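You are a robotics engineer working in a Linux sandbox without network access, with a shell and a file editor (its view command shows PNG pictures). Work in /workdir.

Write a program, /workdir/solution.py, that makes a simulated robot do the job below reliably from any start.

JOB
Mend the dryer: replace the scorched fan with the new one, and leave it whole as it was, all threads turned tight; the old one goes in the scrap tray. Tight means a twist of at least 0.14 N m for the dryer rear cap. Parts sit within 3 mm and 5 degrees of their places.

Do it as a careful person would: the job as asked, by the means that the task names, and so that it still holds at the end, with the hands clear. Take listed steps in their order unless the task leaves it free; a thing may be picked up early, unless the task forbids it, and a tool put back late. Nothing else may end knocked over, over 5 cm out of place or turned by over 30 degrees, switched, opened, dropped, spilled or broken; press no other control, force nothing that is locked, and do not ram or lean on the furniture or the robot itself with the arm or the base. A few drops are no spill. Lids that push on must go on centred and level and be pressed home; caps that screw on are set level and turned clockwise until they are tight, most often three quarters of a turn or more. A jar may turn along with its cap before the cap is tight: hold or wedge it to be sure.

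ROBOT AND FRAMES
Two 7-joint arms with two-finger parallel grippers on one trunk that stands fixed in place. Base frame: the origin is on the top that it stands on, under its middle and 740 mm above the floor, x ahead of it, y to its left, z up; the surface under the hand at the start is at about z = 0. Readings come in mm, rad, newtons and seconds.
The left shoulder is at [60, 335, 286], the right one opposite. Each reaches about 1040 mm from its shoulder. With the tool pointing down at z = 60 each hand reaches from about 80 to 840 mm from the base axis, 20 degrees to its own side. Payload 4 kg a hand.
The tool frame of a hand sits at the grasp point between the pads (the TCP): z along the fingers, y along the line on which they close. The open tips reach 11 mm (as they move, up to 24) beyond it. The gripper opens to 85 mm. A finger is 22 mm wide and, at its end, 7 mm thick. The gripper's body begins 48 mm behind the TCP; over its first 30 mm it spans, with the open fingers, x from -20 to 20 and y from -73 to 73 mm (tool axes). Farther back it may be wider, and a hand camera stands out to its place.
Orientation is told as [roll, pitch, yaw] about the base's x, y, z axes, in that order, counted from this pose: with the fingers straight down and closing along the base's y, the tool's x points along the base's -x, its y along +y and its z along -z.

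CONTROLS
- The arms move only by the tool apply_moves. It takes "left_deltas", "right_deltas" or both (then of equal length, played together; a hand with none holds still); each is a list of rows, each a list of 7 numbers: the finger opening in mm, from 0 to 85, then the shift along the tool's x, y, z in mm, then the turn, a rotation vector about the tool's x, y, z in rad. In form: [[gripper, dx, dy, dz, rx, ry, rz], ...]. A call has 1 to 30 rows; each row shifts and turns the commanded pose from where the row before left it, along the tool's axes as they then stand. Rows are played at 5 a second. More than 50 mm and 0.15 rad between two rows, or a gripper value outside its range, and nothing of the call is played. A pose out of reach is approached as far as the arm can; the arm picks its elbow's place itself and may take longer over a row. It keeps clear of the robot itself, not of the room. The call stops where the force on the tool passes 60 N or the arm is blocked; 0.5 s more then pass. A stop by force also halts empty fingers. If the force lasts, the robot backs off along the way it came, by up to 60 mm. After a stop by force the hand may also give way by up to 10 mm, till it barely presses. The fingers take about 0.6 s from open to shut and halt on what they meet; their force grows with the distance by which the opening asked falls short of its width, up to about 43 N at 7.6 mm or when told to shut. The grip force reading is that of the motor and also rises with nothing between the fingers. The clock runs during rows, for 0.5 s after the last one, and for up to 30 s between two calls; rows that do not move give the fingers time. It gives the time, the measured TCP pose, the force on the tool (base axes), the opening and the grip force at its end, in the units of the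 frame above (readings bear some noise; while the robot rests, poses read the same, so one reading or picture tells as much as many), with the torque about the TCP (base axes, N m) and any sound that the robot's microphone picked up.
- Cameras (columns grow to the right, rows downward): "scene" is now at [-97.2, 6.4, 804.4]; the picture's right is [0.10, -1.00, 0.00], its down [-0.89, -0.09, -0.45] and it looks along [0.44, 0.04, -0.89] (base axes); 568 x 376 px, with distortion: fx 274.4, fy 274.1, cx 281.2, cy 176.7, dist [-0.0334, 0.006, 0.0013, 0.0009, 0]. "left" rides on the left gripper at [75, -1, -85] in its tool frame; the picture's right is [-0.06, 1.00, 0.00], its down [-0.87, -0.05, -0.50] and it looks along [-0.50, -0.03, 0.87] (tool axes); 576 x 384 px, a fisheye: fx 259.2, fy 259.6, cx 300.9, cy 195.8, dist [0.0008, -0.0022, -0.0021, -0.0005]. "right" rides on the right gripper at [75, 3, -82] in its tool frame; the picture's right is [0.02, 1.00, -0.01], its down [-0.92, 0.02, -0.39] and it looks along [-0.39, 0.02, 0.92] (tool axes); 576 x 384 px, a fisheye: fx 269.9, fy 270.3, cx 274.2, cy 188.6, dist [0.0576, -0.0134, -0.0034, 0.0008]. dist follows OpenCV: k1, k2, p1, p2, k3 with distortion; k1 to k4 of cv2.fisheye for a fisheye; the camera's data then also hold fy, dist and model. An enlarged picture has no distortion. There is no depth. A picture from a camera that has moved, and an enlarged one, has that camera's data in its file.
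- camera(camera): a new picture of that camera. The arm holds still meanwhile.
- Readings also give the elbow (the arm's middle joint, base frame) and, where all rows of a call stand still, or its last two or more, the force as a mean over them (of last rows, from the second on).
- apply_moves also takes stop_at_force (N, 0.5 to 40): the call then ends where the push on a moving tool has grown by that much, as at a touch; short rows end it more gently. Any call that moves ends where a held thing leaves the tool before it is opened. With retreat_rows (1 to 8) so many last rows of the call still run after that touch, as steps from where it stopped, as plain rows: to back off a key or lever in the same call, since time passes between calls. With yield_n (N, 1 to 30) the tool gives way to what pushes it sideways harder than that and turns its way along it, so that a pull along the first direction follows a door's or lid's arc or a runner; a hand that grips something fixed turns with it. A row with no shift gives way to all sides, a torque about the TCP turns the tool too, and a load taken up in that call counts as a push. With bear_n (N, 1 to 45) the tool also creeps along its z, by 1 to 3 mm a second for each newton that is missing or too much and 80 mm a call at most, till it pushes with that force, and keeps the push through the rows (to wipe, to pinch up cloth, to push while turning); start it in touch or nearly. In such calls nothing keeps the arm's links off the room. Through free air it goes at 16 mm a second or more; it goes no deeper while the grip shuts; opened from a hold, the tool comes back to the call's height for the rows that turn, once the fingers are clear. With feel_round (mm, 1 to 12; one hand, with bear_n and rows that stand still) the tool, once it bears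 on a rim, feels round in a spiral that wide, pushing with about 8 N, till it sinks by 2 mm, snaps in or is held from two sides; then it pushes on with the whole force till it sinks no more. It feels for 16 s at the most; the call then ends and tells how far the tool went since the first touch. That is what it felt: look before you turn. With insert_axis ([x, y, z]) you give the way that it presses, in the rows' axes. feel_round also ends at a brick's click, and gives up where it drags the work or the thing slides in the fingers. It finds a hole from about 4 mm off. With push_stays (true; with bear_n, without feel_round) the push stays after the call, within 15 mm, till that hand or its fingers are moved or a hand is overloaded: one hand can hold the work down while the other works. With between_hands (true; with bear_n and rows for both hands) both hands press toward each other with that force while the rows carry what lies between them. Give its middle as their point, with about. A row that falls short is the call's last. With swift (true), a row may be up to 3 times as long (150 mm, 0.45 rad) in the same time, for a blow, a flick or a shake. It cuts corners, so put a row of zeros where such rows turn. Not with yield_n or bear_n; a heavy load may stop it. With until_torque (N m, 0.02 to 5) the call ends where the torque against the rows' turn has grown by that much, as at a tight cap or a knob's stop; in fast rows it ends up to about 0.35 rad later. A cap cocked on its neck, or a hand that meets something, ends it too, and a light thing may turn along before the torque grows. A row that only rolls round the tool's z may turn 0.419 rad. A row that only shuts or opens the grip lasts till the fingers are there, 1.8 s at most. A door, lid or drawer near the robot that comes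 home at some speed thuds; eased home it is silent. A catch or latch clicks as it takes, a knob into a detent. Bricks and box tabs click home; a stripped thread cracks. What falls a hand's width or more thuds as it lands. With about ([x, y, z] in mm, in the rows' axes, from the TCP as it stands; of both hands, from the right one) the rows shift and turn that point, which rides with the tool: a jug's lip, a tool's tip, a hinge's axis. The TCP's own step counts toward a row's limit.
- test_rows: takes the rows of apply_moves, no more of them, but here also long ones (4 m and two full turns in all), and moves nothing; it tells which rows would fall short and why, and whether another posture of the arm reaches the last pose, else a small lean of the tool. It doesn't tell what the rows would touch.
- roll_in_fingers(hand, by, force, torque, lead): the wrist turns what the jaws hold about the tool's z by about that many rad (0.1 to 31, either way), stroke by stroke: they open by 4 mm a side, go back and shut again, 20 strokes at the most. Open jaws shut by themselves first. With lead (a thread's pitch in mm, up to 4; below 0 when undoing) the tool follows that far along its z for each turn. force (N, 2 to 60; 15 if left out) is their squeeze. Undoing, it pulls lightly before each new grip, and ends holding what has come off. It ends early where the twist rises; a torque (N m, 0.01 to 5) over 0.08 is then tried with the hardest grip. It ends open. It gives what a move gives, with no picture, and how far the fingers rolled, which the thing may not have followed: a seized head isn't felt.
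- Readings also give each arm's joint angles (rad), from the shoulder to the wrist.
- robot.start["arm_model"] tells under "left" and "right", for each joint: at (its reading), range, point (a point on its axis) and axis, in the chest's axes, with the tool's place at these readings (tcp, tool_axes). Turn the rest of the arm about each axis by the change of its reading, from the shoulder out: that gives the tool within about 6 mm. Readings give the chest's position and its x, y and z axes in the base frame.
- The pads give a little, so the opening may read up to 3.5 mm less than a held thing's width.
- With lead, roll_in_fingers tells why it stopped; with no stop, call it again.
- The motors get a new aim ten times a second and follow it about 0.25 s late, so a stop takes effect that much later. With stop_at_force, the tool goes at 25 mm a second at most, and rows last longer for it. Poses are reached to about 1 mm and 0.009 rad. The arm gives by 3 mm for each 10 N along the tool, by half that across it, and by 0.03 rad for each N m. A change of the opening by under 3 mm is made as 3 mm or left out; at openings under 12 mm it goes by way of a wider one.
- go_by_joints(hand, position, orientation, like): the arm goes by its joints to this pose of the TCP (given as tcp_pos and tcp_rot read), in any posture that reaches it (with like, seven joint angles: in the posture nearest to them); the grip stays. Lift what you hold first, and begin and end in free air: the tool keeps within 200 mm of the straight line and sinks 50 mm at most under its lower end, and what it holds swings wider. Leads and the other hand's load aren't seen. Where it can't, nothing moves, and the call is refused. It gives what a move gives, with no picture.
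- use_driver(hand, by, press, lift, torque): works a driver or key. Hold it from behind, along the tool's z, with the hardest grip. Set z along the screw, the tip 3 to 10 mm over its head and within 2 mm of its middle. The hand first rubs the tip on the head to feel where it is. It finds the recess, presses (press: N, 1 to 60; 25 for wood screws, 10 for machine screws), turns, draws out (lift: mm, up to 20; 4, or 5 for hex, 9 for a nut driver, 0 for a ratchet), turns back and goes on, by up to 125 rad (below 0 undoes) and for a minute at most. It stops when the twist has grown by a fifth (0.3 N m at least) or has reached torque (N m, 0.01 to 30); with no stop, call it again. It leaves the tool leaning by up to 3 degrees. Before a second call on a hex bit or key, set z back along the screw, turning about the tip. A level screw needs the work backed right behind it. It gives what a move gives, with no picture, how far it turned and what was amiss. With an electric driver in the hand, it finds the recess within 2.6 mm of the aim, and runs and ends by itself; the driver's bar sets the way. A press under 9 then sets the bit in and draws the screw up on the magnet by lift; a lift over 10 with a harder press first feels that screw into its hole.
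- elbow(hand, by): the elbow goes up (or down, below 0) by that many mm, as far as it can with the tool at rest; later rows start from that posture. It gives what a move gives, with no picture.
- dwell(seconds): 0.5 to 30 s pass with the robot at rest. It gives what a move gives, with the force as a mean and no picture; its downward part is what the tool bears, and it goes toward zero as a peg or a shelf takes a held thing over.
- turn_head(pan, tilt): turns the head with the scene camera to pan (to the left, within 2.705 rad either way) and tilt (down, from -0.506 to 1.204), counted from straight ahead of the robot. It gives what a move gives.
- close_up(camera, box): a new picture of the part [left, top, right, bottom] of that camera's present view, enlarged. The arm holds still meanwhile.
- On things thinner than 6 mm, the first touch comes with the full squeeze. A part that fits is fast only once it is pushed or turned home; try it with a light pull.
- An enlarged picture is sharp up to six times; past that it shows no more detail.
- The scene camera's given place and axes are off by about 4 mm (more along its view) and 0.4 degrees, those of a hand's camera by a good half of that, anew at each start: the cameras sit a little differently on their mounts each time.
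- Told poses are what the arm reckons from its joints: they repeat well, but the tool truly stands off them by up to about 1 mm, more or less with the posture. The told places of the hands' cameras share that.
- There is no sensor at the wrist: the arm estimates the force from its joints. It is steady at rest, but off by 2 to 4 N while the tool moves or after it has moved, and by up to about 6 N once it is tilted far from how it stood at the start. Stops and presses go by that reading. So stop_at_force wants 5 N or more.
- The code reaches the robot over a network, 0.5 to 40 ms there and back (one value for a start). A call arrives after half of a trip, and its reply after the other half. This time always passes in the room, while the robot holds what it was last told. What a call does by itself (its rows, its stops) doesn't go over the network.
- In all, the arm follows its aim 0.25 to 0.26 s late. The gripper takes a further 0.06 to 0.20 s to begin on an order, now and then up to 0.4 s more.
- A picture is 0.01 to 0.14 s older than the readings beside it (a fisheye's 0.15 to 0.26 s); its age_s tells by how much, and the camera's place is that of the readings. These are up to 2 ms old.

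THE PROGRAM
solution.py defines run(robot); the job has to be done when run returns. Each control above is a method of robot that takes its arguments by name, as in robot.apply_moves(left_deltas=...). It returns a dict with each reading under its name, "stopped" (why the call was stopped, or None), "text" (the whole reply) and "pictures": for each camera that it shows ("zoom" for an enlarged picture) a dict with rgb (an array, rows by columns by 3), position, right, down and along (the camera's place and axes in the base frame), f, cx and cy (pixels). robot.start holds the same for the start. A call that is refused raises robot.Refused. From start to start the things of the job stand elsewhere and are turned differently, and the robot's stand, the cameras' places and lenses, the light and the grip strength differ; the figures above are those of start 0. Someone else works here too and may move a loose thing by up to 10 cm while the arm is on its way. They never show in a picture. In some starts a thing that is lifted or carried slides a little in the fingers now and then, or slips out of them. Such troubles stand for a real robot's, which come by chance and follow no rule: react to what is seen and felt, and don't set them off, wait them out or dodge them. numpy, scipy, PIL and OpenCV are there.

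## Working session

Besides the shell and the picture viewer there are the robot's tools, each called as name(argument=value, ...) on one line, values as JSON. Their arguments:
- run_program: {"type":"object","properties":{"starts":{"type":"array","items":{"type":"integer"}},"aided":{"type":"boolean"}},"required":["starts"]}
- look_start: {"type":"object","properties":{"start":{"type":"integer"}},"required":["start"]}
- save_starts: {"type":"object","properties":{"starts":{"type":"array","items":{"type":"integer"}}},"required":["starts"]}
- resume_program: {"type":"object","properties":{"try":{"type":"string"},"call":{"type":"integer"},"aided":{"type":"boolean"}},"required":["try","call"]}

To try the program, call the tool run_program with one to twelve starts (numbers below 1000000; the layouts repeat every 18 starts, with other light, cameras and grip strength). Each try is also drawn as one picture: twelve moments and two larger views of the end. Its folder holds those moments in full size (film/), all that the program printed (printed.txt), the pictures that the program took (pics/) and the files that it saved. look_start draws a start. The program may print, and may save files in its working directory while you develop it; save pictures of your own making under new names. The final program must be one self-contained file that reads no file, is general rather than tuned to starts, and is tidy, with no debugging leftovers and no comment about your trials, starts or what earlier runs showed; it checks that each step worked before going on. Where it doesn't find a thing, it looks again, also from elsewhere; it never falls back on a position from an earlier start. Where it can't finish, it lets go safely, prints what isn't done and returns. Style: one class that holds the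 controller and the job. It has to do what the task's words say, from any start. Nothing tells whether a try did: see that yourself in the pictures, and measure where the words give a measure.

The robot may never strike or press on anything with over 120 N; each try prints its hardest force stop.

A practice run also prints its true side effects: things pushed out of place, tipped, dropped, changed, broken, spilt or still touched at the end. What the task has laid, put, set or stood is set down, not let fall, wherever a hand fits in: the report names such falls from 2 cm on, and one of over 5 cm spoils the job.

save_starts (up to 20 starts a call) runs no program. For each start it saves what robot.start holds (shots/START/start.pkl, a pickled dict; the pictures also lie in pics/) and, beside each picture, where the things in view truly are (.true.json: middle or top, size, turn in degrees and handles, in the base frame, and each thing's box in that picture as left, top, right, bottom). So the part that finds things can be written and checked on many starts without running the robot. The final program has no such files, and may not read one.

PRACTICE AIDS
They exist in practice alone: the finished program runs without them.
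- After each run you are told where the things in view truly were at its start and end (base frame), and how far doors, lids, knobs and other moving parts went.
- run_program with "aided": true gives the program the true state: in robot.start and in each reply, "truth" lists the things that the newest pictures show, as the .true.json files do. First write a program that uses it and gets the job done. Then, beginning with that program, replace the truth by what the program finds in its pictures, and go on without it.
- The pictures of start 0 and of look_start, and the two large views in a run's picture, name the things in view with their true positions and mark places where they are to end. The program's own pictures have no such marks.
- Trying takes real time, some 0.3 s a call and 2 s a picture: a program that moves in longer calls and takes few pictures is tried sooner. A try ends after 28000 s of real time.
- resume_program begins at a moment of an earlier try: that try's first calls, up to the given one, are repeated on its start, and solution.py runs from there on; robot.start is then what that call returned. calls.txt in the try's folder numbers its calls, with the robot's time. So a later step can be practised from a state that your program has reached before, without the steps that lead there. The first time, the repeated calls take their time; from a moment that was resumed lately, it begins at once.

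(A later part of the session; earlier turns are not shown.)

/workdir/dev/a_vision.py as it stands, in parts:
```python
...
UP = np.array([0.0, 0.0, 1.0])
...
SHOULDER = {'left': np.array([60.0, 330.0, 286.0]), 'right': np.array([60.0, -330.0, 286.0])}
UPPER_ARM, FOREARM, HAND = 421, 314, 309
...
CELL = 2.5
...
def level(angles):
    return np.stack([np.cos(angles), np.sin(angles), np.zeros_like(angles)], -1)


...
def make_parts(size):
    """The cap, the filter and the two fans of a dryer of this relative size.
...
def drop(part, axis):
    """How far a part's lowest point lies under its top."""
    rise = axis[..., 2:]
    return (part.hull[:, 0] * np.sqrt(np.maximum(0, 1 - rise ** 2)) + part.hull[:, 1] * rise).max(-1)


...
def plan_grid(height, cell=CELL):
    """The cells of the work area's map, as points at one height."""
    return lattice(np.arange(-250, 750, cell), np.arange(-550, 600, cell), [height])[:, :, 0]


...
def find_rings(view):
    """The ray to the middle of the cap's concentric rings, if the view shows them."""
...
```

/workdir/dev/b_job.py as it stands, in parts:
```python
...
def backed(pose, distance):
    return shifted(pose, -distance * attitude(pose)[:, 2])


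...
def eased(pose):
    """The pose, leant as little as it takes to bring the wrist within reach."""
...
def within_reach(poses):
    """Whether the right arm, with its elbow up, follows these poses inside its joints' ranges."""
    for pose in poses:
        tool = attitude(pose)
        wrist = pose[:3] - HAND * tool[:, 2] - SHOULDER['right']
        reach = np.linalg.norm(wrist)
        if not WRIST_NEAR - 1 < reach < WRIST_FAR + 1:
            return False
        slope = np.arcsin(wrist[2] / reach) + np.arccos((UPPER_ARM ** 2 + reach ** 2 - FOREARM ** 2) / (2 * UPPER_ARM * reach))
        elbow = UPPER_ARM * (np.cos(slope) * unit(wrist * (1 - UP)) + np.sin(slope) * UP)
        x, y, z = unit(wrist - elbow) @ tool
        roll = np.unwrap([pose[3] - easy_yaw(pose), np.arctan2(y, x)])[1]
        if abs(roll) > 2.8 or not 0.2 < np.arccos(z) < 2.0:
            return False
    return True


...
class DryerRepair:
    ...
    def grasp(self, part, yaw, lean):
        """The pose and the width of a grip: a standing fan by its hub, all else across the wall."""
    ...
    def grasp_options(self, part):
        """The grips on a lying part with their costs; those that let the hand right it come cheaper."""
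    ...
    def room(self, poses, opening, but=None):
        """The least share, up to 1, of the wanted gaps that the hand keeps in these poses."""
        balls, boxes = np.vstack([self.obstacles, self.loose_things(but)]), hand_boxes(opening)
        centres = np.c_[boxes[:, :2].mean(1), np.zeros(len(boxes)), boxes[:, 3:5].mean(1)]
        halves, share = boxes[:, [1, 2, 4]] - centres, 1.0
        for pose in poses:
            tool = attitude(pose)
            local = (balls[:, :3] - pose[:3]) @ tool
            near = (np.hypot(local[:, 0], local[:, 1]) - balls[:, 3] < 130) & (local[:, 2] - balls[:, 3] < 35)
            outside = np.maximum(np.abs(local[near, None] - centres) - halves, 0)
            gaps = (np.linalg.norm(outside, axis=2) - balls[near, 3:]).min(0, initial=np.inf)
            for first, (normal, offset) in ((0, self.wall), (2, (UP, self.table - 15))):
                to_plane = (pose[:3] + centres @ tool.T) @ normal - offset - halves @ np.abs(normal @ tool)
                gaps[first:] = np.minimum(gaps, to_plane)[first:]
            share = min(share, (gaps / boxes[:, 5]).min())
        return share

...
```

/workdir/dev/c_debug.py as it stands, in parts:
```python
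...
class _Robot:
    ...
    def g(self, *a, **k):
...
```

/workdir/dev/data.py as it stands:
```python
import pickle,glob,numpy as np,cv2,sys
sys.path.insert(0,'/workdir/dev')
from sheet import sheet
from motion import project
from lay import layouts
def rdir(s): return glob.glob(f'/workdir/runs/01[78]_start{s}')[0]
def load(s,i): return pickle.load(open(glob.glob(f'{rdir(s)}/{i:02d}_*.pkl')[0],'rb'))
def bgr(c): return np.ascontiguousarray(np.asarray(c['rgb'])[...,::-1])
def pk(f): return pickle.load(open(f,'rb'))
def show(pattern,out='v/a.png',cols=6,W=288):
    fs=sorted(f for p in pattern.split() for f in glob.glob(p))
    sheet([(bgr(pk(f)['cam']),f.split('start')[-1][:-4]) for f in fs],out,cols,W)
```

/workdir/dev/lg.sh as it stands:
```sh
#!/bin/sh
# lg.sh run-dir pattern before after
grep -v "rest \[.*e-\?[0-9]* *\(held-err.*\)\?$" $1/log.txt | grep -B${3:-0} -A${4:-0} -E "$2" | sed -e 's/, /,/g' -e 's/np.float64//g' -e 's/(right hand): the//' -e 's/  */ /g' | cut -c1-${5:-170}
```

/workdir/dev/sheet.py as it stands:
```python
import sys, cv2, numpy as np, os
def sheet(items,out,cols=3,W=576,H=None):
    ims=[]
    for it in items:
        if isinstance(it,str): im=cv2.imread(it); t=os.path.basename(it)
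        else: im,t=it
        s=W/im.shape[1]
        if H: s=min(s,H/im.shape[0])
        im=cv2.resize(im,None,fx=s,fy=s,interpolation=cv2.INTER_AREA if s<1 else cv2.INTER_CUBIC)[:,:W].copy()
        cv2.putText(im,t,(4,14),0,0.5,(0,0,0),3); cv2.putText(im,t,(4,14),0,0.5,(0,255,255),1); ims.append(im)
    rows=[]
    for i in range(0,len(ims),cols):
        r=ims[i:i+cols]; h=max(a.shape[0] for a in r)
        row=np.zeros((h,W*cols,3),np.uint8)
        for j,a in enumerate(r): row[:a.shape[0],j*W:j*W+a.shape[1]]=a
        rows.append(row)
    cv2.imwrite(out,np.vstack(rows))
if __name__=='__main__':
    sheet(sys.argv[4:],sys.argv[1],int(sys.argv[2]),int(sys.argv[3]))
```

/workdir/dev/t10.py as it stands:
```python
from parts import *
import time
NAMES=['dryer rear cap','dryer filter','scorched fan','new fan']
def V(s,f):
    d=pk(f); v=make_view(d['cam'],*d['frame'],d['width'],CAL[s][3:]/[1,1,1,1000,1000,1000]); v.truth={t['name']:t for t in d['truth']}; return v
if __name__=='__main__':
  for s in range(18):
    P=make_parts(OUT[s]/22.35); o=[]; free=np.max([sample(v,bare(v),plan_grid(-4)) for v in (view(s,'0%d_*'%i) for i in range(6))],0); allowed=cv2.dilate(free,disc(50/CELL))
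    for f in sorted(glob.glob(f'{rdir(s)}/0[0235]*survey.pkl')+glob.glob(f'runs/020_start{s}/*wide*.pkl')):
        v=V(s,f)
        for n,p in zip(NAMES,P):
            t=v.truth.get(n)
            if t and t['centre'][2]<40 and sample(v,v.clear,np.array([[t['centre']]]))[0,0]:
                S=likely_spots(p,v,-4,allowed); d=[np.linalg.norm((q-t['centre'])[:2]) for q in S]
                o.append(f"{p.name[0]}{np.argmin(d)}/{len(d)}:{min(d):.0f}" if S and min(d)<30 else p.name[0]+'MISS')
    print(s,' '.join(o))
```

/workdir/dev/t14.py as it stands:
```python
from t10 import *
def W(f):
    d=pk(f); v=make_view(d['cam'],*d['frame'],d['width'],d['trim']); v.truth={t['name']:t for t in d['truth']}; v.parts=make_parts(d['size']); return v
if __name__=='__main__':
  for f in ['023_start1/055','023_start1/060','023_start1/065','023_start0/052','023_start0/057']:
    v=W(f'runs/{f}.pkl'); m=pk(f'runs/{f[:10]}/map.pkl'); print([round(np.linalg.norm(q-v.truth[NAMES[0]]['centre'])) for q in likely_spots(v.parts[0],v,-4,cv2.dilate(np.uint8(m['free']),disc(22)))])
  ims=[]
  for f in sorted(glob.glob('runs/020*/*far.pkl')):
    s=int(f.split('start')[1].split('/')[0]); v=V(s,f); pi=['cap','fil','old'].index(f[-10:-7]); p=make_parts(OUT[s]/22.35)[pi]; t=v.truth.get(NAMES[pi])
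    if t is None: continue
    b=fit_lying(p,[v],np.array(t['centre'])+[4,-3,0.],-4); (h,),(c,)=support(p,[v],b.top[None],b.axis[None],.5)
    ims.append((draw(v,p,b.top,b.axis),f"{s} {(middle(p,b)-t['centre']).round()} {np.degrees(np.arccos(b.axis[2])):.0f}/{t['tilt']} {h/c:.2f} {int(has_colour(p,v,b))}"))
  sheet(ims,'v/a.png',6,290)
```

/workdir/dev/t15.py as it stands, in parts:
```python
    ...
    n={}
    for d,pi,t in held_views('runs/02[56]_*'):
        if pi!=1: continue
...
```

```bash
cd /workdir && dev/lg.sh runs/026_start16 "attempt put back the filter" 0 60 230 | grep -E "SEE|TROUBLE|< has|HEARD|STOP|clamp|test fails|held-err" | cut -c1-215 | head -22
```

```text
 SEE 47 filter True 0.98 share 0.82 colour True [195.5,168.2,22.9] [0.0,0.0,1.0] foot -6.4 ERR [-0.5,0.2,-2.8] tilt 0/0
 SEE 48 filter True 1.04 share 0.94 colour True [195.5,168.5,24.4] [0.0,0.0,1.0] foot -4.9 ERR [-0.5,0.5,-1.2] tilt 0/0
 < has_slid (True,[2.4,-0.0,1.0],[0.121,0.002,-0.993],'fit',[2.4,-0.0,1.0],[0.121,0.002,-0.993],(0.85),49) 0.3s
 323 fetch/pick/lift/shift [195.3,168.1,54.4] F [-0.4,1.3,-0.9] Tz 0.13 g 47.2 10.1 q [0.0,0.8,-0.0] e-14 held-err [0.5,-0.7,-15.8]
 < has_slid (True,[2.4,-0.0,17.4],[0.114,0.002,-0.993],'fit',[2.3,0.0,17.4],[0.114,0.002,-0.993],(0.85),50) 0.3s
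 327 park/set_down/approach [193.8,165.4,260.4] F [0.2,3.1,0.2] Tz -0.03 g 47.2 20.0 q [0.0,1.0,-0.0] e-13 held-err [1.0,-1.2,1.2]
 329 park/set_down/approach [194.4,167.1,78.1] F [0.3,2.1,2.3] Tz 0.19 g 47.2 19.8 q [0.0,0.5,-0.0] e-9 held-err [1.0,-0.3,1.4]
 334 fetch/park/set_down/touch [194.1,167.8,43.6] F [0.5,2.7,1.4] Tz 0.06 g 47.2 19.6 q [0.0,0.4,-0.0] e-9 {'stop_at_force': 6} STOP row 21 force on the tool changed by as much as held-err [2.6,-1.0,1.2]
 335 fetch/park/set_down/touch [194.5,167.2,40.6] F [-0.5,2.6,2.5] Tz 0.11 g 47.2 19.7 q [0.0,0.4,-0.0] e-9 {'stop_at_force': 6} STOP row 5 force on the tool changed by as much as held-err [2.9,-0.8,2.3]
 336 fetch/park/set_down/touch [194.5,167.6,40.6] F [-0.3,2.6,2.4] Tz 0.06 g 47.2 19.8 q [0.0,0.4,-0.0] e-10 {'stop_at_force': 6} STOP row 3 force on the tool changed by as much as held-err [3.3,-0.9,2.4]
 < has_slid (True,[0.2,-0.0,16.4],[0.186,0.002,-0.983],'fit',[0.4,0.0,16.4],[0.186,0.002,-0.983],(1.02),51) 0.3s
 SEE 53 filter True 1.02 share 0.94 colour True [195.5,169.7,24.8] [0.0,0.0,1.0] foot -4.5 ERR [-0.5,0.7,-0.8] tilt 0/0
 SEE 54 filter True 1.01 share 0.96 colour True [195.5,169.6,24.5] [0.0,0.0,1.0] foot -4.8 ERR [-0.5,0.6,-1.2] tilt 0/0
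 < has_slid (True,[2.0,-0.0,0.5],[0.128,-0.0,-0.992],'fit',[2.0,-0.0,0.5],[0.128,-0.0,-0.992],(0.88),55) 0.3s
 358 fetch/pick/lift/shift [195.5,170.1,54.4] F [-1.4,1.4,-0.5] Tz 0.02 g 46.8 20.3 q [0.0,0.8,-0.0] e-11 held-err [0.2,-0.5,1.6]
 < has_slid (False,[2.0,-0.0,0.5],[0.128,-0.0,-0.992],'fit',[2.2,0.1,0.5],[0.128,-0.0,-0.992],(0.91),56) 0.3s
 362 park/set_down/approach [194.6,170.6,260.2] F [0.3,1.9,1.0] Tz -0.01 g 46.8 19.5 q [0.0,1.1,-0.0] e-11 held-err [0.7,-1.0,1.7]
 364 park/set_down/approach [193.6,170.3,66.5] F [-0.6,1.9,1.5] Tz 0.06 g 46.8 19.8 q [0.0,0.5,-0.0] e-10 held-err [0.5,-0.9,1.3]
 369 fetch/park/set_down/touch [193.6,170.4,27.5] F [0.0,0.8,3.2] Tz 0.07 g 46.8 20.0 q [0.0,0.4,-0.0] e-9 {'stop_at_force': 6} STOP row 21 force on the tool changed by as much as held-err [0.6,-0.9,1.3]
 370 fetch/park/set_down/touch [193.6,170.3,27.5] F [0.1,1.2,2.7] Tz 0.05 g 46.8 20.0 q [0.0,0.4,-0.0] e-9 {'stop_at_force': 6} STOP row 3 force on the tool changed by as much as held-err [0.5,-0.9,1.3]
 < has_slid (False,[2.0,-0.0,0.5],[0.128,-0.0,-0.992],'fit',[2.1,0.0,0.4],[0.131,-0.002,-0.991],(0.93),57) 0.3s
 SEE 59 filter True 1.01 share 0.91 colour True [193.4,169.3,25.0] [0.0,0.0,1.0] foot -4.3 ERR [-0.6,0.3,-0.7] tilt 0/0
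```

```bash
cd /workdir && cat > dev/slides.py <<'E'
import re,glob,sys,ast,numpy as np
for d in sorted(glob.glob(sys.argv[1])):
    part=None; last=None; n=0; out=[]
    for l in open(d+'/log.txt'):
        m=re.search(r'> (take_off|pick) (.*)',l)
        if m: part=m[2].strip()
        m=re.search(r'^ *(\d+) (\S+) .* g (\S+) (\S+) q.*held-err (\[.*\])',l)
        if m:
            e=np.array(ast.literal_eval(m[5]))
            if last is None: n+=1
            elif np.linalg.norm(e)>np.linalg.norm(last)+3.5: out.append(f"  hold {n} t{m[1]} {part} {m[2][-22:]} f{m[4]} {(e-last).round()}")
            last=e
        elif re.search(r'^ *\d+ \S+ \[',l): last=None
    print(d,n,'holds'); 
    for o in out: print(o)
E
python dev/slides.py 'runs/02[356]_*'; grep -l -i "crush\|broken\|spoil" runs/*/printed.txt runs/*/*.txt 2>/dev/null | head; ls runs/026_start17 | grep -v pkl
```

```text
runs/023_start0 7 holds
runs/023_start1 9 holds
runs/025_start2 6 holds
runs/025_start3 6 holds
runs/025_start4 7 holds
runs/025_start5 6 holds
runs/025_start6 6 holds
runs/025_start7 7 holds
  hold 2 t201 filter park/set_down/approach f0.2 [ -56.   50. -229.]
runs/026_start10 7 holds
runs/026_start11 46 holds
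runs/026_start12 3 holds
runs/026_start13 7 holds
runs/026_start14 7 holds
runs/026_start15 0 holds
runs/026_start16 42 holds
  hold 1 t155 cap de/take_off/lift/shift f24.1 [-3.  0.  4.]
  hold 5 t323 filter fetch/pick/lift/shift f10.1 [  0.   0. -17.]
  hold 12 t582 filter ch/park/set_down/touch f0.0 [-15.   5. -27.]
runs/026_start17 9 holds
  hold 5 t394 filter mount/travel f0.0 [  37. -156. -225.]
  hold 7 t487 filter ch/park/set_down/touch f20.5 [15. -0. -6.]
  hold 9 t555 filter mount/travel f0.1 [-215.   66. -212.]
runs/026_start8 6 holds
runs/026_start9 9 holds
  hold 9 t498 filter mount/travel f0.0 [-141.  158. -227.]
calls.txt
film
film.png
log.txt
pics
printed.txt
solution.py
```

```bash
cd /workdir && dev/lg.sh runs/026_start12 "attempt press on" 0 22 230 | cut -c1-200; dev/lg.sh runs/026_start9 "TROUBLE there is no room" 6 0 230 | head -16| cut -c1-200; cat > dev/t17.py <<'E'
from t14 import *
def plan(d):
    m=pk(d+'/map.pkl'); im=np.zeros((1000,1150,3),np.uint8); im[cv2.resize(np.uint8(m['free']),(1150,1000),interpolation=0)>0]=60
    for x,y,z,r in sorted(m['obstacles'].tolist(),key=lambda b:b[2]):
        c=cv2.applyColorMap(np.uint8([[np.clip(z,0,255)]]),cv2.COLORMAP_JET)[0,0].tolist(); cv2.circle(im,(int(y+550),int(x+250)),int(r),c,-1 if r<10 else 1)
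    return im[::-1,::-1].copy()
if __name__=='__main__':
  ims=[]
  for d in sys.argv[1:]:
    ims+=[(plan(d),d),(cv2.imread(d+'/film.png')[600:,:640],''),(cv2.imread(d+'/film.png')[600:,640:],'')]
  sheet(ims,'v/a.png',3,600)
E
python dev/t17.py runs/026_start12 runs/026_start9 runs/026_start17
```

```text
 > attempt press on the new fan
 > take_off new fan
 > park
 > pick new fan
 > locate new fan
 274 pick/locate/lookouts/travel [167.4,136.9,263.3] F [0.6,0.3,2.7] Tz -0.04 g 85.2 0.2 q [0.1,1.3,-0.1] e-23 
 SEE 36 new fan True 0.68 share 0.65 colour True [135.8,-54.7,13.5] [0.0,0.0,1.0] foot -6.8 ERR [-1.2,-1.7,-0.7] tilt 0/0
 SEE 37 new fan False 0.28 share 0.22 colour True [329.9,253.1,13.5] [0.0,0.0,1.0] foot -6.8 ERR [192.9,306.1,-0.6] tilt 0/0
 SEE 38 new fan False 0.37 share 0.33 colour True [122.6,178.5,-3.0] [-0.58,0.19,-0.8] foot -8.0 ERR [-8.6,229.6,1.1] tilt 143/0
 SEE 39 new fan False 0.20 share 0.16 colour True [29.0,288.6,-3.4] [-0.43,-0.32,-0.85] foot -7.2 ERR [-103.7,344.9,1.2] tilt 148/0
 281 pick/locate/lookouts/travel [200.3,140.0,380.8] F [1.6,0.6,1.1] Tz 0.04 g 85.2 0.0 q [0.1,1.6,-0.0] e-19 
 SEE 41 new fan True 0.66 share 0.60 colour True [135.1,-55.1,13.2] [0.0,0.0,1.0] foot -7.1 ERR [-1.9,-2.1,-0.9] tilt 0/0
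 > approach new fan
 TROUBLE there is no room for the hand with the new fan
 > take_off new fan
 > park
 > pick new fan
 > locate new fan
 286 pick/locate/lookouts/travel [133.4,-55.1,265.4] F [1.3,1.1,0.9] Tz -0.01 g 85.2 0.1 q [-0.0,1.1,-0.0] e-5 
 SEE 43 new fan True 0.88 share 0.83 colour True [136.2,-54.1,13.0] [0.0,0.0,1.0] foot -7.4 ERR [-0.8,-1.1,-1.2] tilt 0/0
 > approach new fan
 TROUBLE there is no room for the hand with the new fan
 > take_off new fan
 SEE 86 filter True 0.81 share 0.81 colour True [94.1,225.6,23.0] [0.08,-1.0,0.0] foot -1.4 ERR [0.9,-0.4,-0.1] tilt 90/90
 SEE 87 filter False 0.38 share 0.38 colour True [578.9,-167.3,22.2] [-0.69,-0.72,-0.04] foot -2.0 ERR [497.3,-397.4,-0.2] tilt 92/90
 507 pick/locate/lookouts/travel [200.0,-40.0,380.8] F [0.2,1.3,-2.7] Tz 0.13 g 85.1 0.0 q [-0.0,1.5,0.0] e-2 
 SEE 89 filter False 0.49 share 0.32 colour False [276.1,26.5,28.6] [0.0,0.0,1.0] foot -1.5 ERR [184.1,-214.5,-9.5] tilt 0/90
 SEE 90 filter True 0.89 share 0.89 colour True [93.1,225.8,22.8] [0.08,-1.0,0.0] foot -1.6 ERR [-0.2,-0.2,-0.3] tilt 90/90
 > approach filter
 TROUBLE there is no room for the hand with the filter
--
 > park
 > pick filter
 > locate filter
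 513 pick/locate/lookouts/travel [59.3,140.2,379.2] F [-1.5,0.2,-1.0] Tz 0.01 g 85.1 0.1 q [-0.1,1.6,0.1] e18 
 SEE 92 filter True 0.72 share 0.64 colour True [93.5,225.7,22.9] [0.08,-1.0,0.01] foot -1.5 ERR [0.2,-0.3,-0.2] tilt 90/90
 > approach filter
 TROUBLE there is no room for the hand with the filter
--
```

View /workdir/v/a.png

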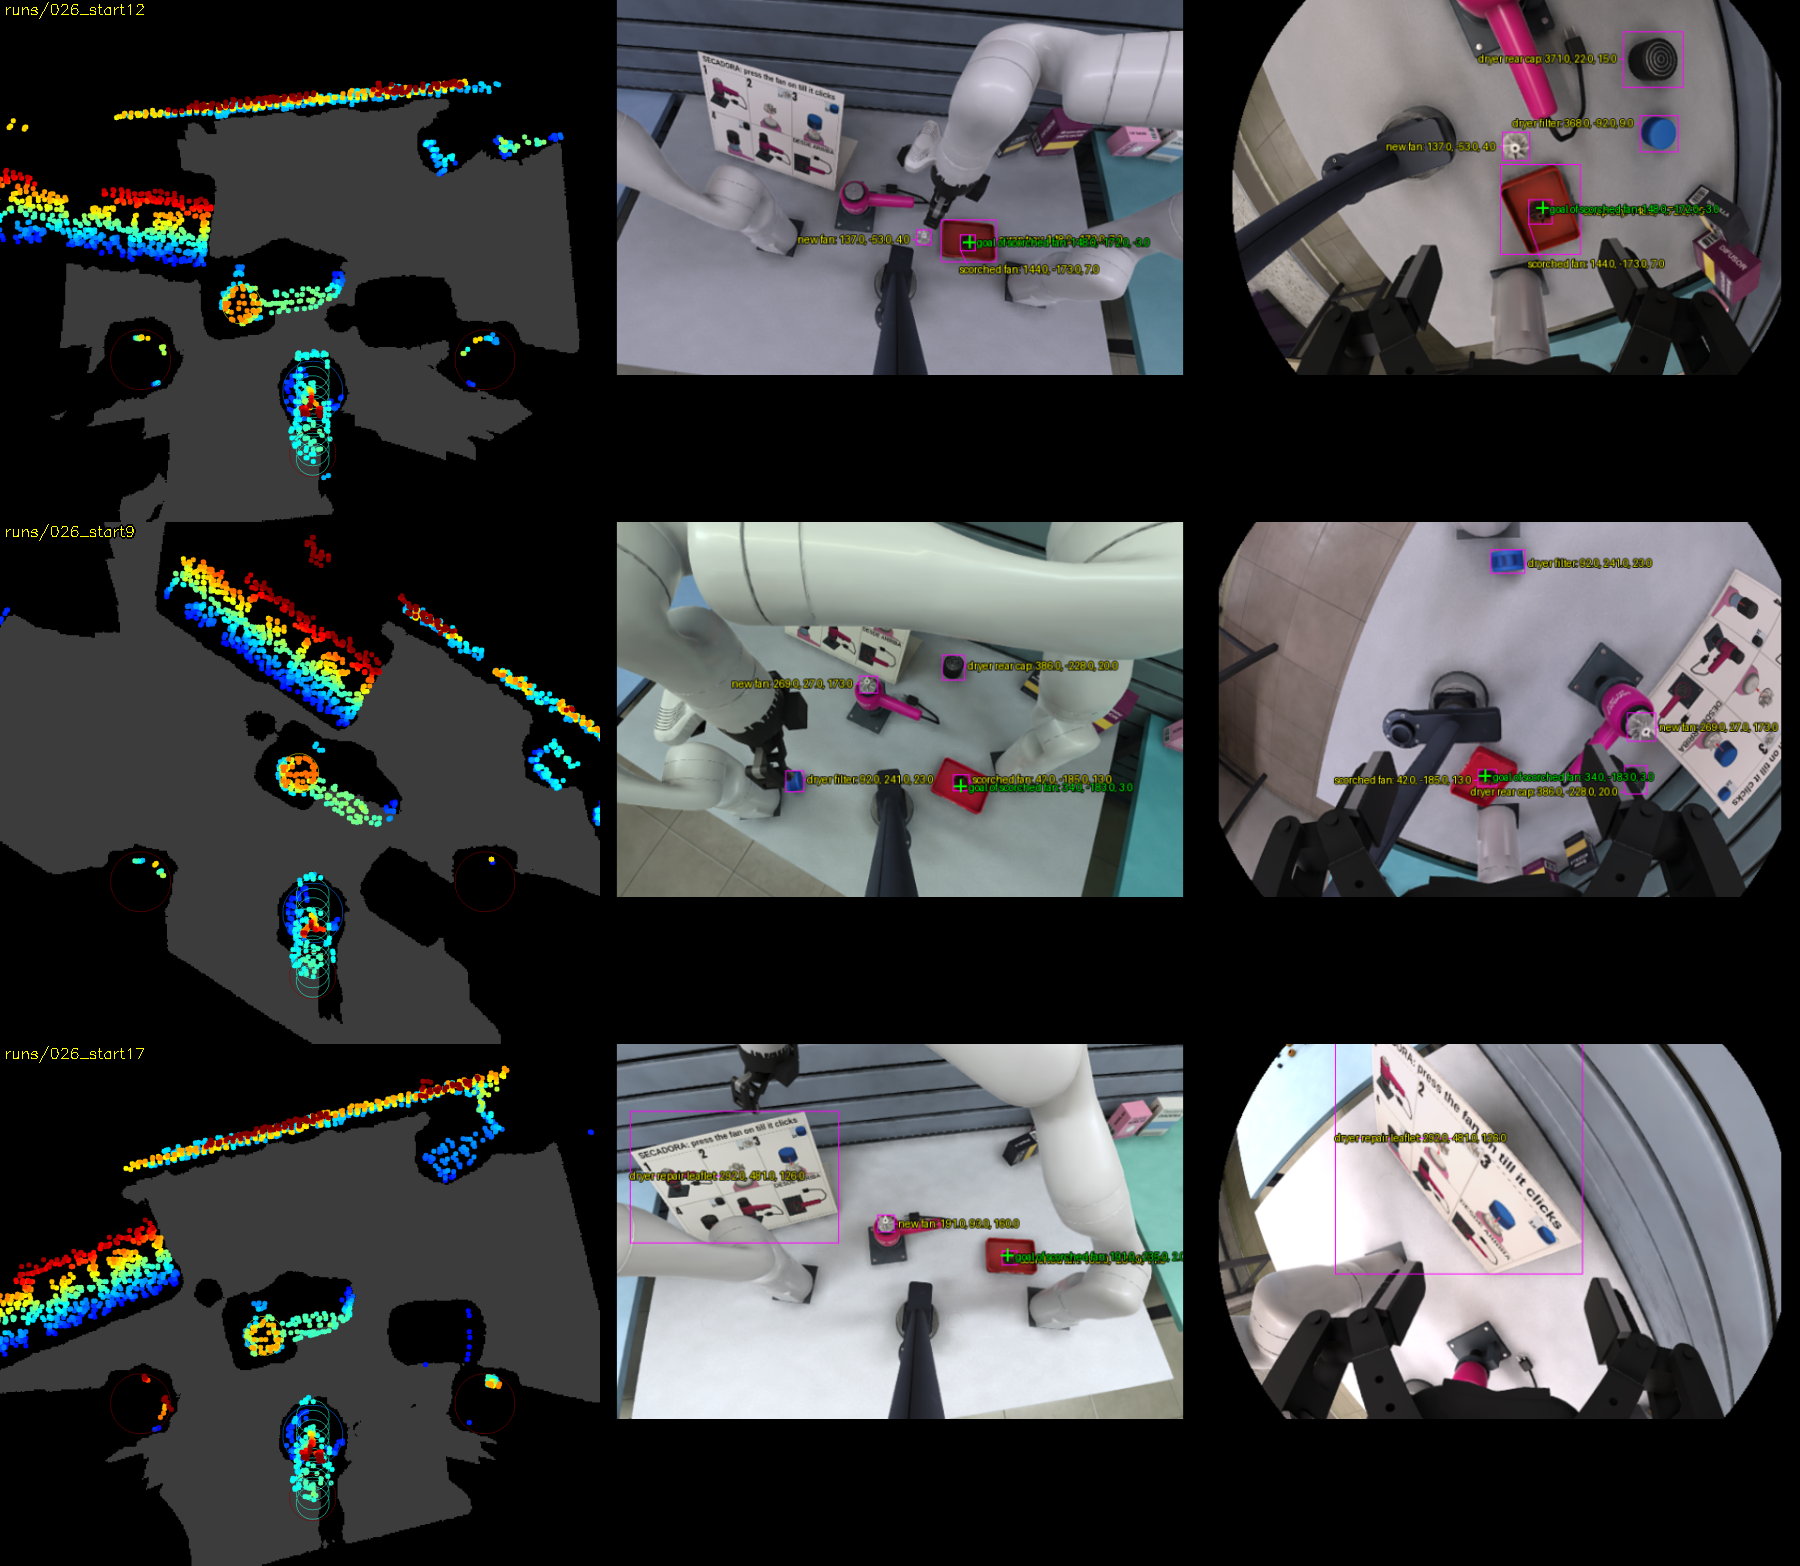

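```bash
cd /workdir && cat > dev/t18.py <<'E'
import pickle,sys,glob,numpy as np
import cv2
src=open('/workdir/dev/a_vision.py').read()+open('/workdir/dev/b_job.py').read(); exec(src)
def job(d):
    m=pickle.load(open(d+'/map.pkl','rb')); j=object.__new__(DryerRepair); vars(j).update(m); j.table=-4; j.parts=j.cap,j.filter,j.old_fan,j.new_fan=make_parts(1.03); j.high=j.dryer[2]+75; j.held=None; return j
if __name__=='__main__':
    j=job('runs/026_start12'); p=j.new_fan; p.place=SimpleNamespace(top=np.array([136.5,-53.5,14]),axis=UP)
    R=[]
    for c,poses,tag in j.grasp_options(p):
        R.append((j.room(poses,28,p),within_reach(poses),np.round(tag,2),round(np.linalg.norm(backed(poses[0],HAND)[:3]-SHOULDER['right']))))
    R.sort(key=lambda r:-r[0]); print(R[:3]); print([r for r in R if r[1]][:8])
    o=j.obstacles; n=o[(np.hypot(o[:,0]-137,o[:,1]+53)<75)&(o[:,3]<6)]; print(n[np.argsort(np.hypot(n[:,0]-137,n[:,1]+53))][:14,:3].round().tolist())
    st=pickle.load(open('shots/0/start.pkl','rb'))
    for h in ('left','right'):
        m=st['arm_model'][h]; print(h,[ (q['range']) for q in (m['joints'] if 'joints' in m else [])] or m)
E
python dev/t18.py
```

```text
[(np.float64(0.440338455710869), False, array([-1.84,  0.52]), 125), (np.float64(0.4262130975037897), False, array([-2.29,  0.7 ]), 135), (np.float64(0.3918510133956435), False, array([-2.14,  0.52]), 141)]
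[(np.float64(-0.2), True, array([-4.39,  0.  ]), 292), (np.float64(-0.2), True, array([-4.24,  0.  ]), 292), (np.float64(-0.2), True, array([-4.24,  0.17]), 332), (np.float64(-0.2), True, array([-4.09,  0.  ]), 292), (np.float64(-0.2), True, array([-4.09,  0.17]), 327), (np.float64(-0.2), True, array([-3.94,  0.  ]), 292), (np.float64(-0.2), True, array([-3.94,  0.17]), 321), (np.float64(-0.2), True, array([-3.79, -0.7 ]), 287)]
[[178.0, -32.0, 118.0], [177.0, -30.0, 126.0], [183.0, -42.0, 108.0], [183.0, -41.0, 108.0], [169.0, -14.0, 116.0], [173.0, -16.0, 121.0], [184.0, -31.0, 114.0], [190.0, -47.0, 97.0], [162.0, -5.0, 117.0], [185.0, -19.0, 121.0], [197.0, -49.0, 87.0], [197.0, -50.0, 81.0], [183.0, -13.0, 122.0], [160.0, 4.0, 119.0]]
left {'at': [-0.09058, 0.10943, 0.47002, 1.41808, -0.04939, 1.62682, -2.58588], 'range': [[-3.05433, 3.05433], [-2.19911, 2.19911], [-3.05433, 3.05433], [0.03491, 2.53073], [-3.05433, 3.05433], [-2.04204, 2.04204], [-3.05433, 3.05433]], 'point': [[60.0, 330.0, -128.3], [59.5, 335.4, 0.0], [81.8, 343.8, 209.2], [108.1, 340.5, 418.0], [288.3, 444.8, 429.1], [378.2, 500.4, 434.9], [378.2, 500.2, 267.5]], 'axis': [[0.0, 0.0, -1.0], [-0.0904, 0.9959, 0.0], [0.1087, 0.0099, 0.994], [-0.529, 0.8472, 0.0494], [0.8484, 0.5265, 0.055], [-0.5273, 0.8497, 0.0002], [-0.0009, -0.0003, -1.0]], 'slides': [False, False, False, False, False, False, False], 'tcp': [378.0, 500.2, 125.4], 'tool_axes': [[-1.0, 0.0003, 0.0009], [0.0003, 1.0, -0.0003], [-0.0009, -0.0003, -1.0]]}
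right {'at': [0.86097, 0.40666, 0.0089, 1.16763, -0.00314, 1.56521, 2.28865], 'range': [[-3.05433, 3.05433], [-2.19911, 2.19911], [-3.05433, 3.05433], [0.03491, 2.53073], [-3.05433, 3.05433], [-2.04204, 2.04204], [-3.05433, 3.05433]], 'point': [[60.0, -330.0, -128.3], [64.1, -333.5, 0.0], [123.1, -274.5, 193.3], [172.6, -207.2, 386.4], [304.9, -46.0, 385.7], [374.5, 33.8, 385.3], [374.6, 34.2, 217.8]], 'axis': [[0.0, 0.0, 1.0], [-0.7585, 0.6517, 0.0], [-0.2578, -0.3001, -0.9184], [-0.7531, 0.6579, -0.0035], [-0.6579, -0.7531, 0.0036], [-0.7531, 0.6579, -0.0004], [-0.0016, -0.0012, 1.0]], 'slides': [False, False, False, False, False, False, False], 'tcp': [374.8, 34.3, 75.8], 'tool_axes': [[-1.0, 0.0002, -0.0016], [0.0002, 1.0, 0.0012], [0.0016, 0.0012, -1.0]]}
```

```bash
cd /workdir && cat > dev/t19.py <<'E'
import pickle,sys,glob,numpy as np,cv2
from multiprocessing import Pool
src=open('/workdir/dev/a_vision.py').read()+open('/workdir/dev/b_job.py').read()
src=src.replace("""outside = np.maximum(np.abs(local[near, None] - centres) - halves, 0)
""","""rr=np.array([0,0,8,5,15,40,42.]); outside = np.maximum(np.abs(local[near, None] - centres) - halves+rr[:,None]*[1,1,0], 0)
            outside=np.dstack([np.maximum(0,np.hypot(outside[...,0],outside[...,1])-rr),outside[...,2]])
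""").replace("if abs(roll) > 2.8 or not 0.2 < np.arccos(z) < 2.0:","if (not NEG[0] and (abs(roll) > 2.8 or np.arccos(z)<0.2)) or np.arccos(z) > 2.0:")
NEG=[0]; exec(src); RS,LS=SHOULDER['right'].copy(),SHOULDER['left'].copy()
def job(d):
    m=pickle.load(open(d+'/map.pkl','rb')); j=object.__new__(DryerRepair); vars(j).update(m); j.table=-4; j.parts=j.cap,j.filter,j.old_fan,j.new_fan=make_parts(1.03); j.high=j.dryer[2]+75; j.held=None; return j
def best(j,p,far=False):
    b=-1; w=j.grasp(p,0,0)[1]+14
    for c,poses,tag in sorted(j.grasp_options(p),key=lambda o:o[0]):
        h=backed(poses[0],55); way=[poses[0],h]
        if far: way+=[backed(h,35),backed(h,70)]; h=way[-1]
        if not within_reach(way) or j.room(way,w,p)<=max(b,0): continue
        way+=[*np.linspace(h,eased(np.r_[h[:2],j.high,h[3:]]),6)[1:]]
        if within_reach(way): b=max(b,j.room(way,w,p))
        if b>.3: break
    return b
FAN={2:(205,290),3:(260,313),4:(197,270),5:(209,254),6:(413,197),7:(139,197),8:(176,302),9:(358,101),10:(154,109),11:(222,340),12:(137,-53),13:(217,108),14:(357,135),16:(414,125),17:(271,199)}
def one(d):
    s=int(d.split('start')[1]); j=job(d); rng=np.random.default_rng(s); g=plan_grid(0)[...,:2]; room=CELL*ndimage.distance_transform_edt(j.free); out=[]
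    for kind in range(2):
        r=np.linalg.norm(g-(j.dryer[:2]+[40,-50] if kind else FAN[s]),axis=2); ok=(room>22)&((r<300) if kind else (r>50)&(r<100))
        for xy in ([] if kind else [FAN[s]])+list(g[ok][rng.integers(ok.sum(),size=12 if kind else 6)]):
            for q in j.parts: q.place=None
            p=j.filter if kind else j.new_fan; a=level(rng.uniform(0,6.3)) if kind else UP
            p.place=SimpleNamespace(top=np.r_[xy,-4+drop(p,a)]+a*(1-UP)*p.height/2,axis=a); row=[]
            for sh,neg,far in ((RS,0,0),(RS,0,1),(RS,1,0),(LS,0,0),(LS,0,1)):
                SHOULDER['right']=sh; NEG[0]=neg; row.append(row[0] if row and row[0]>.3 else best(j,p,far))
            out.append((s,kind,*xy,*row))
    return out
R=np.vstack(Pool(2).map(one,[d for d in sorted(glob.glob('runs/02[56]_*')) if not d.endswith('15')],1)); np.set_printoptions(suppress=True,linewidth=150)
for k in (0,1):
    r=R[R[:,1]==k][:,4:]>.1; print(k,len(r),'base',r[:,0].mean(),'+far,+neg,+left,+leftfar',(r[:,1:]|r[:,:1]).mean(0),'all',r.any(1).mean())
print(R[R[:,4]<=.1].round(2))
E
time python dev/t19.py
```

```text
0 105 base 0.9428571428571428 +far,+neg,+left,+leftfar [0.95238095 0.95238095 0.96190476 0.96190476] all 0.9714285714285714
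1 180 base 0.8166666666666667 +far,+neg,+left,+leftfar [0.82222222 0.83333333 0.88888889 0.9       ] all 0.9055555555555556
[[   2.      1.    505.      2.5    -0.2    -1.     -0.2     0.21    0.47]
 [   2.      1.    100.    -67.5    -1.     -1.     -1.      0.02    0.02]
 [   2.      1.     17.5  -105.     -1.     -1.     -1.      0.32    0.32]
 [   2.      1.    130.    -35.     -1.     -1.     -1.     -1.     -1.  ]
 [   3.      1.    367.5   -57.5    -1.     -1.     -1.     -1.     -1.  ]
 [   3.      1.    222.5     2.5    -1.     -1.     -1.     -1.     -1.  ]
 [   5.      1.    430.    202.5    -1.     -1.     -1.     -0.36   -0.42]
 [   5.      1.    202.5   195.     -1.     -1.     -1.     -1.     -1.  ]
 [   5.      1.    595.    145.     -1.     -1.     -1.      0.      0.  ]
 [   6.      1.    270.   -210.     -1.     -1.      0.75    1.      1.  ]
 [   7.      1.    427.5    62.5    -1.     -1.     -1.     -1.     -1.  ]
 [   7.      1.     67.5    87.5     0.08    0.08    0.08   -1.     -1.  ]
 [   7.      1.    467.5    52.5    -0.2     0.15   -0.08   -0.2     0.15]
 [   7.      1.    -57.5   100.     -1.     -1.     -1.     -1.     -1.  ]
 [  11.      0.    160.    310.      0.08    0.07    0.08    0.72    0.48]
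 [  11.      0.    160.    285.      0.09    0.1     0.51   -1.     -1.  ]
 [  11.      1.    312.5    67.5    -1.     -1.     -1.     -1.     -1.  ]
 [  11.      1.    307.5   407.5    -1.     -1.     -1.      0.56    0.56]
 [  11.      1.    117.5   -27.5    -1.     -1.     -1.      0.88    0.88]
 [  12.      0.    137.    -53.     -1.     -1.     -1.      0.32    0.32]
 [  12.      0.    110.      0.     -1.     -1.     -1.     -1.     -1.  ]
 [  12.      0.    140.     -2.5    -1.     -1.     -1.     -1.     -1.  ]
 [  12.      0.    137.5     0.     -1.     -1.     -1.     -1.     -1.  ]
 [  12.      1.     37.5  -142.5    -1.     -1.     -1.      1.      1.  ]
 [  12.      1.    165.    312.5    -1.     -1.     -1.     -1.     -1.  ]
 [  12.      1.    300.    160.     -1.     -1.     -1.     -1.     -1.  ]
 [  12.      1.     52.5  -125.     -1.     -1.     -1.      1.      1.  ]
 [  12.      1.    -10.    227.5     0.05    0.05    0.56   -1.     -1.  ]
 [  13.      1.    592.5   185.     -1.     -1.     -1.     -1.     -1.  ]
 [  13.      1.    520.    167.5    -1.     -1.     -1.     -0.1     0.22]
 [  13.      1.    595.    195.     -1.     -1.     -1.      0.33    0.33]
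 [  14.      1.    217.5   125.      0.09    0.09    0.09    0.19    0.19]
 [  16.      1.    112.5     5.     -1.     -1.     -1.     -1.     -1.  ]
 [  17.      1.    192.5   -60.     -1.     -1.     -1.     -1.     -1.  ]
 [  17.      1.     35.   -167.5    -1.     -1.      1.      0.65    0.65]
 [   8.      1.    307.5   365.      0.06    0.06    0.06    0.33    0.33]
 [   8.      1.    285.    382.5    -1.     -1.     -1.     -1.     -1.  ]
 [   8.      1.     30.    -90.     -1.     -1.     -1.      0.55    0.55]
 [   9.      1.    372.5  -152.5    -1.     -1.     -1.      0.36    0.36]]
real	0m6.909s
user	0m12.167s
sys	0m0.112s
```

```bash
cd /workdir && dev/lg.sh runs/026_start14 "feel_round" 14 3 250 | cut -c1-230; dev/lg.sh runs/026_start15 "TROUBLE" 5 0 150 | head -8; ls runs/026_start15/*.pkl | wc -l; cd dev; python -c "
from data import *
import os; os.chdir('/workdir')
show('runs/026_start15/00[0369].pkl runs/026_start15/01[2-7].pkl',cols=5,W=360)"
```

```text
 310 mount/fetch/pick/settle [359.2,133.6,65.6] F [0.3,-1.2,1.0] Tz 0.01 g 29.3 0.2 q [-0.4,0.9,0.3] e69 
 311 mount/fetch/pick/settle [358.0,134.1,65.9] F [0.7,-1.2,1.2] Tz 0.04 g 29.3 0.1 q [-0.4,0.9,0.3] e69 
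 313 mount/fetch/pick/close_on [358.3,134.7,32.7] F [0.0,-2.4,3.4] Tz -0.09 g 29.3 0.1 q [-0.4,0.9,0.3] e68 {'stop_at_force': 12} 
 > has_slid
 < has_slid (False,[-1.4,0.0,17.4],[-0.002,0.003,-1.0],'fit',[-2.9,-0.1,19.6],[-0.022,0.003,-1.0],(0.79),53) 0.3s
 317 fetch/pick/lift/shift [357.7,134.6,61.2] F [1.4,-1.5,0.7] Tz -0.1 g 14.8 39.8 q [-0.4,0.9,0.3] e67 held-err [-1.5,0.9,1.9]
 320 mount/travel [258.3,24.6,248.1] F [0.0,-2.6,0.3] Tz -0.04 g 14.8 40.1 q [-0.2,1.1,0.2] e43 held-err [-1.5,0.4,1.0]
 > has_slid
 < has_slid (False,[-1.4,0.0,17.4],[-0.002,0.003,-1.0],'fit',[-3.1,-0.2,20.1],[-0.026,0.005,-1.0],(0.79),54) 0.3s
 322 mount/settle [260.6,25.7,233.8] F [0.0,-0.7,1.2] Tz -0.07 g 14.8 39.6 q [-0.2,1.1,0.2] e45 held-err [-1.3,0.7,1.3]
 323 mount/settle [259.9,26.5,233.6] F [-0.6,-0.9,1.9] Tz -0.08 g 14.8 39.1 q [-0.2,1.1,0.2] e45 held-err [-1.3,1.1,1.5]
 325 mount/touch [260.2,26.7,220.6] F [-0.3,-1.7,1.6] Tz -0.11 g 14.8 39.9 q [-0.2,1.1,0.2] e46 {'stop_at_force': 6} STOP row 9 force on the tool changed by as much as held-err [-1.0,1.2,1.5]
 327 mount/touch [259.8,26.0,219.3] F [-0.3,-1.8,1.5] Tz -0.11 g 14.8 39.9 q [-0.2,1.1,0.2] e45 {'stop_at_force': 6} STOP row 3 force on the tool changed by as much as held-err [-1.8,1.2,1.8]
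 328 mount/touch [259.8,26.4,219.5] F [0.5,-2.9,1.4] Tz -0.06 g 14.8 39.8 q [-0.2,1.1,0.2] e46 {'stop_at_force': 6} STOP row 3 force on the tool changed by as much as held-err [-1.5,1.0,1.6]
 335 mount/bear/rest [259.6,24.7,209.3] F [0.5,-1.3,2.0] Tz 0.02 g 14.8 39.6 q [-0.2,1.0,0.2] e43 {'bear_n': 8,'feel_round': 3} STOP row 12 (right hand): it sank and bears again,or is held from tw held-err [-1.7,1.0,1.8]
 337 withdraw [259.6,24.1,254.1] F [-1.0,-0.9,0.7] Tz -0.03 g 14.8 40.2 q [-0.1,1.1,0.2] e36 held-err [-1.4,0.8,2.0]
 > take_off new fan
 > park
 31 get_ready/survey [238.7,-110.0,379.3] F [0.1,-0.3,0.0] Tz -0.12 g 85.2 0.0 q [-0.3,1.6,1.1] e128 
 32 get_ready/survey [180.1,-110.9,379.8] F [0.4,0.9,0.4] Tz -0.11 g 85.2 0.0 q [-0.3,1.7,1.2] e186 
 34 get_ready/survey [179.5,-49.4,379.5] F [-0.2,-1.8,-0.4] Tz 0.0 g 85.2 0.1 q [-0.4,1.6,1.0] e171 
 > measure_dryer
 40 get_ready/measure_dryer [211.4,48.3,440.9] F [-0.3,-0.1,-1.1] Tz -0.06 g 85.2 0.0 q [-0.4,1.8,1.9] e99 
 TROUBLE the cap is not where it seemed to be
--
 65 get_ready/survey [238.6,-110.4,380.0] F [0.0,0.6,0.3] Tz -0.19 g 85.2 0.1 q [-0.3,1.6,1.1] e130 
92
```

View /workdir/v/a.png

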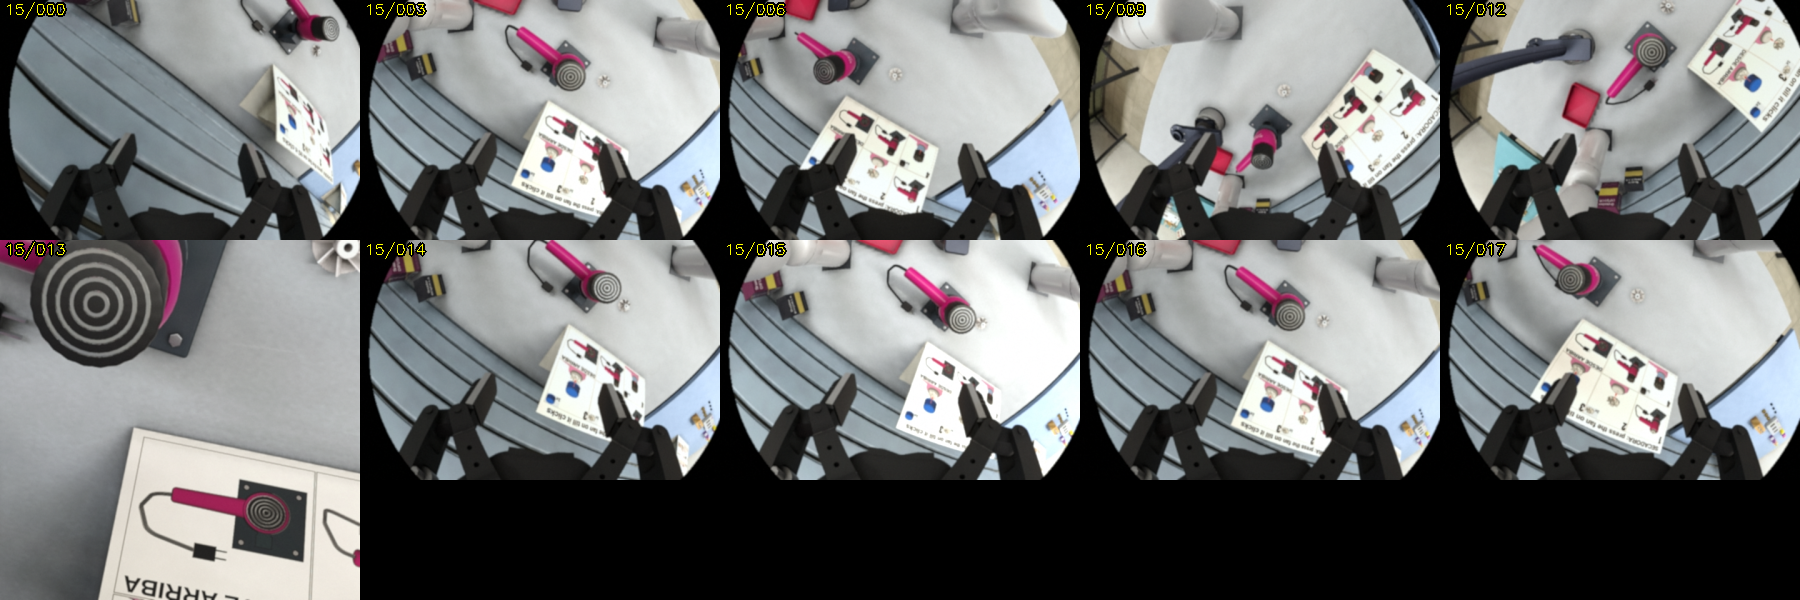

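```bash
cd /workdir && cat > dev/t20.py <<'E'
from t14 import *
from multiprocessing import Pool
def one(d):
    P=[]
    for i in range(1,13):
        v=W(f'{d}/{i:03d}.pkl'); r=find_rings(v)
        if r is not None: P.append(v.origin+r*(190-v.origin[2])/r[2])
    P=np.array(P); return d,np.linalg.norm(P-np.median(P,0),axis=1).round().astype(int).tolist()
for r in Pool(2).map(one,sorted(glob.glob('runs/02[356]_*'))): print(*r)
E
python dev/t20.py; dev/lg.sh runs/026_start14 "SEE 5[0-2]|< measure" 0 0 250
```

```text
runs/023_start0 [2, 2, 2, 0, 1, 1, 6, 5, 5]
runs/023_start1 [1, 1, 1, 0, 0, 1, 3, 3, 3]
runs/025_start2 [6, 6, 4, 2, 0, 2, 4, 2, 2, 4]
runs/025_start3 [7, 7, 2, 2, 2, 5, 4, 6]
runs/025_start4 [11, 11, 8, 0, 3, 4, 5, 3, 6, 6]
runs/025_start5 [8, 9, 5, 1, 2, 3, 5, 4, 7]
runs/025_start6 [2, 1, 1, 1, 0, 0, 1, 1, 3]
runs/025_start7 [6, 7, 4, 2, 0, 1, 4, 5, 7, 5]
runs/026_start10 [8, 9, 5, 0, 2, 2, 6, 6, 7]
runs/026_start11 [5, 4, 1, 0, 1, 5, 4, 6]
runs/026_start12 [1, 1, 1, 1, 1, 2, 5, 4, 4]
runs/026_start13 [2, 2, 2, 0, 2, 2, 5, 5, 5, 3]
runs/026_start14 [10, 11, 9, 4, 8, 9, 12, 10, 13, 9, 6, 5]
runs/026_start15 [4, 4, 4, 0, 1, 1, 210, 224, 2, 1, 1]
runs/026_start16 [2, 1, 2, 0, 1, 0, 2, 3, 3, 0]
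runs/026_start17 [8, 7, 5, 1, 1, 1, 4, 5, 6, 3]
runs/026_start8 [14, 15, 11, 1, 3, 5, 6, 4, 7]
runs/026_start9 [2, 2, 1, 3, 4, 5, 5, 3, 4]
 < measure_dryer ([259.5,25.1,203.4],[3.766,2.836,0.3362,-0.0029,0.0028,-0.0005],(1.101),{'name': 'dryer rear cap','centre': [259.0,26.0,181.0],'size': [63.0,63.0,46.0],'yaw': -129.0,'tilt': 0,'foot_top_z': [157.0,204.0]}) 4.3s
--
 SEE 51 new fan True 0.84 share 0.76 colour True [358.2,133.9,16.7] [0.0,0.0,1.0] foot -4.7 ERR [1.2,-1.1,-1.0] tilt 0/0
--
 SEE 52 new fan True 0.87 share 0.80 colour True [358.1,134.1,16.2] [0.0,0.0,1.0] foot -5.2 ERR [1.1,-0.9,-1.5] tilt 0/0
```

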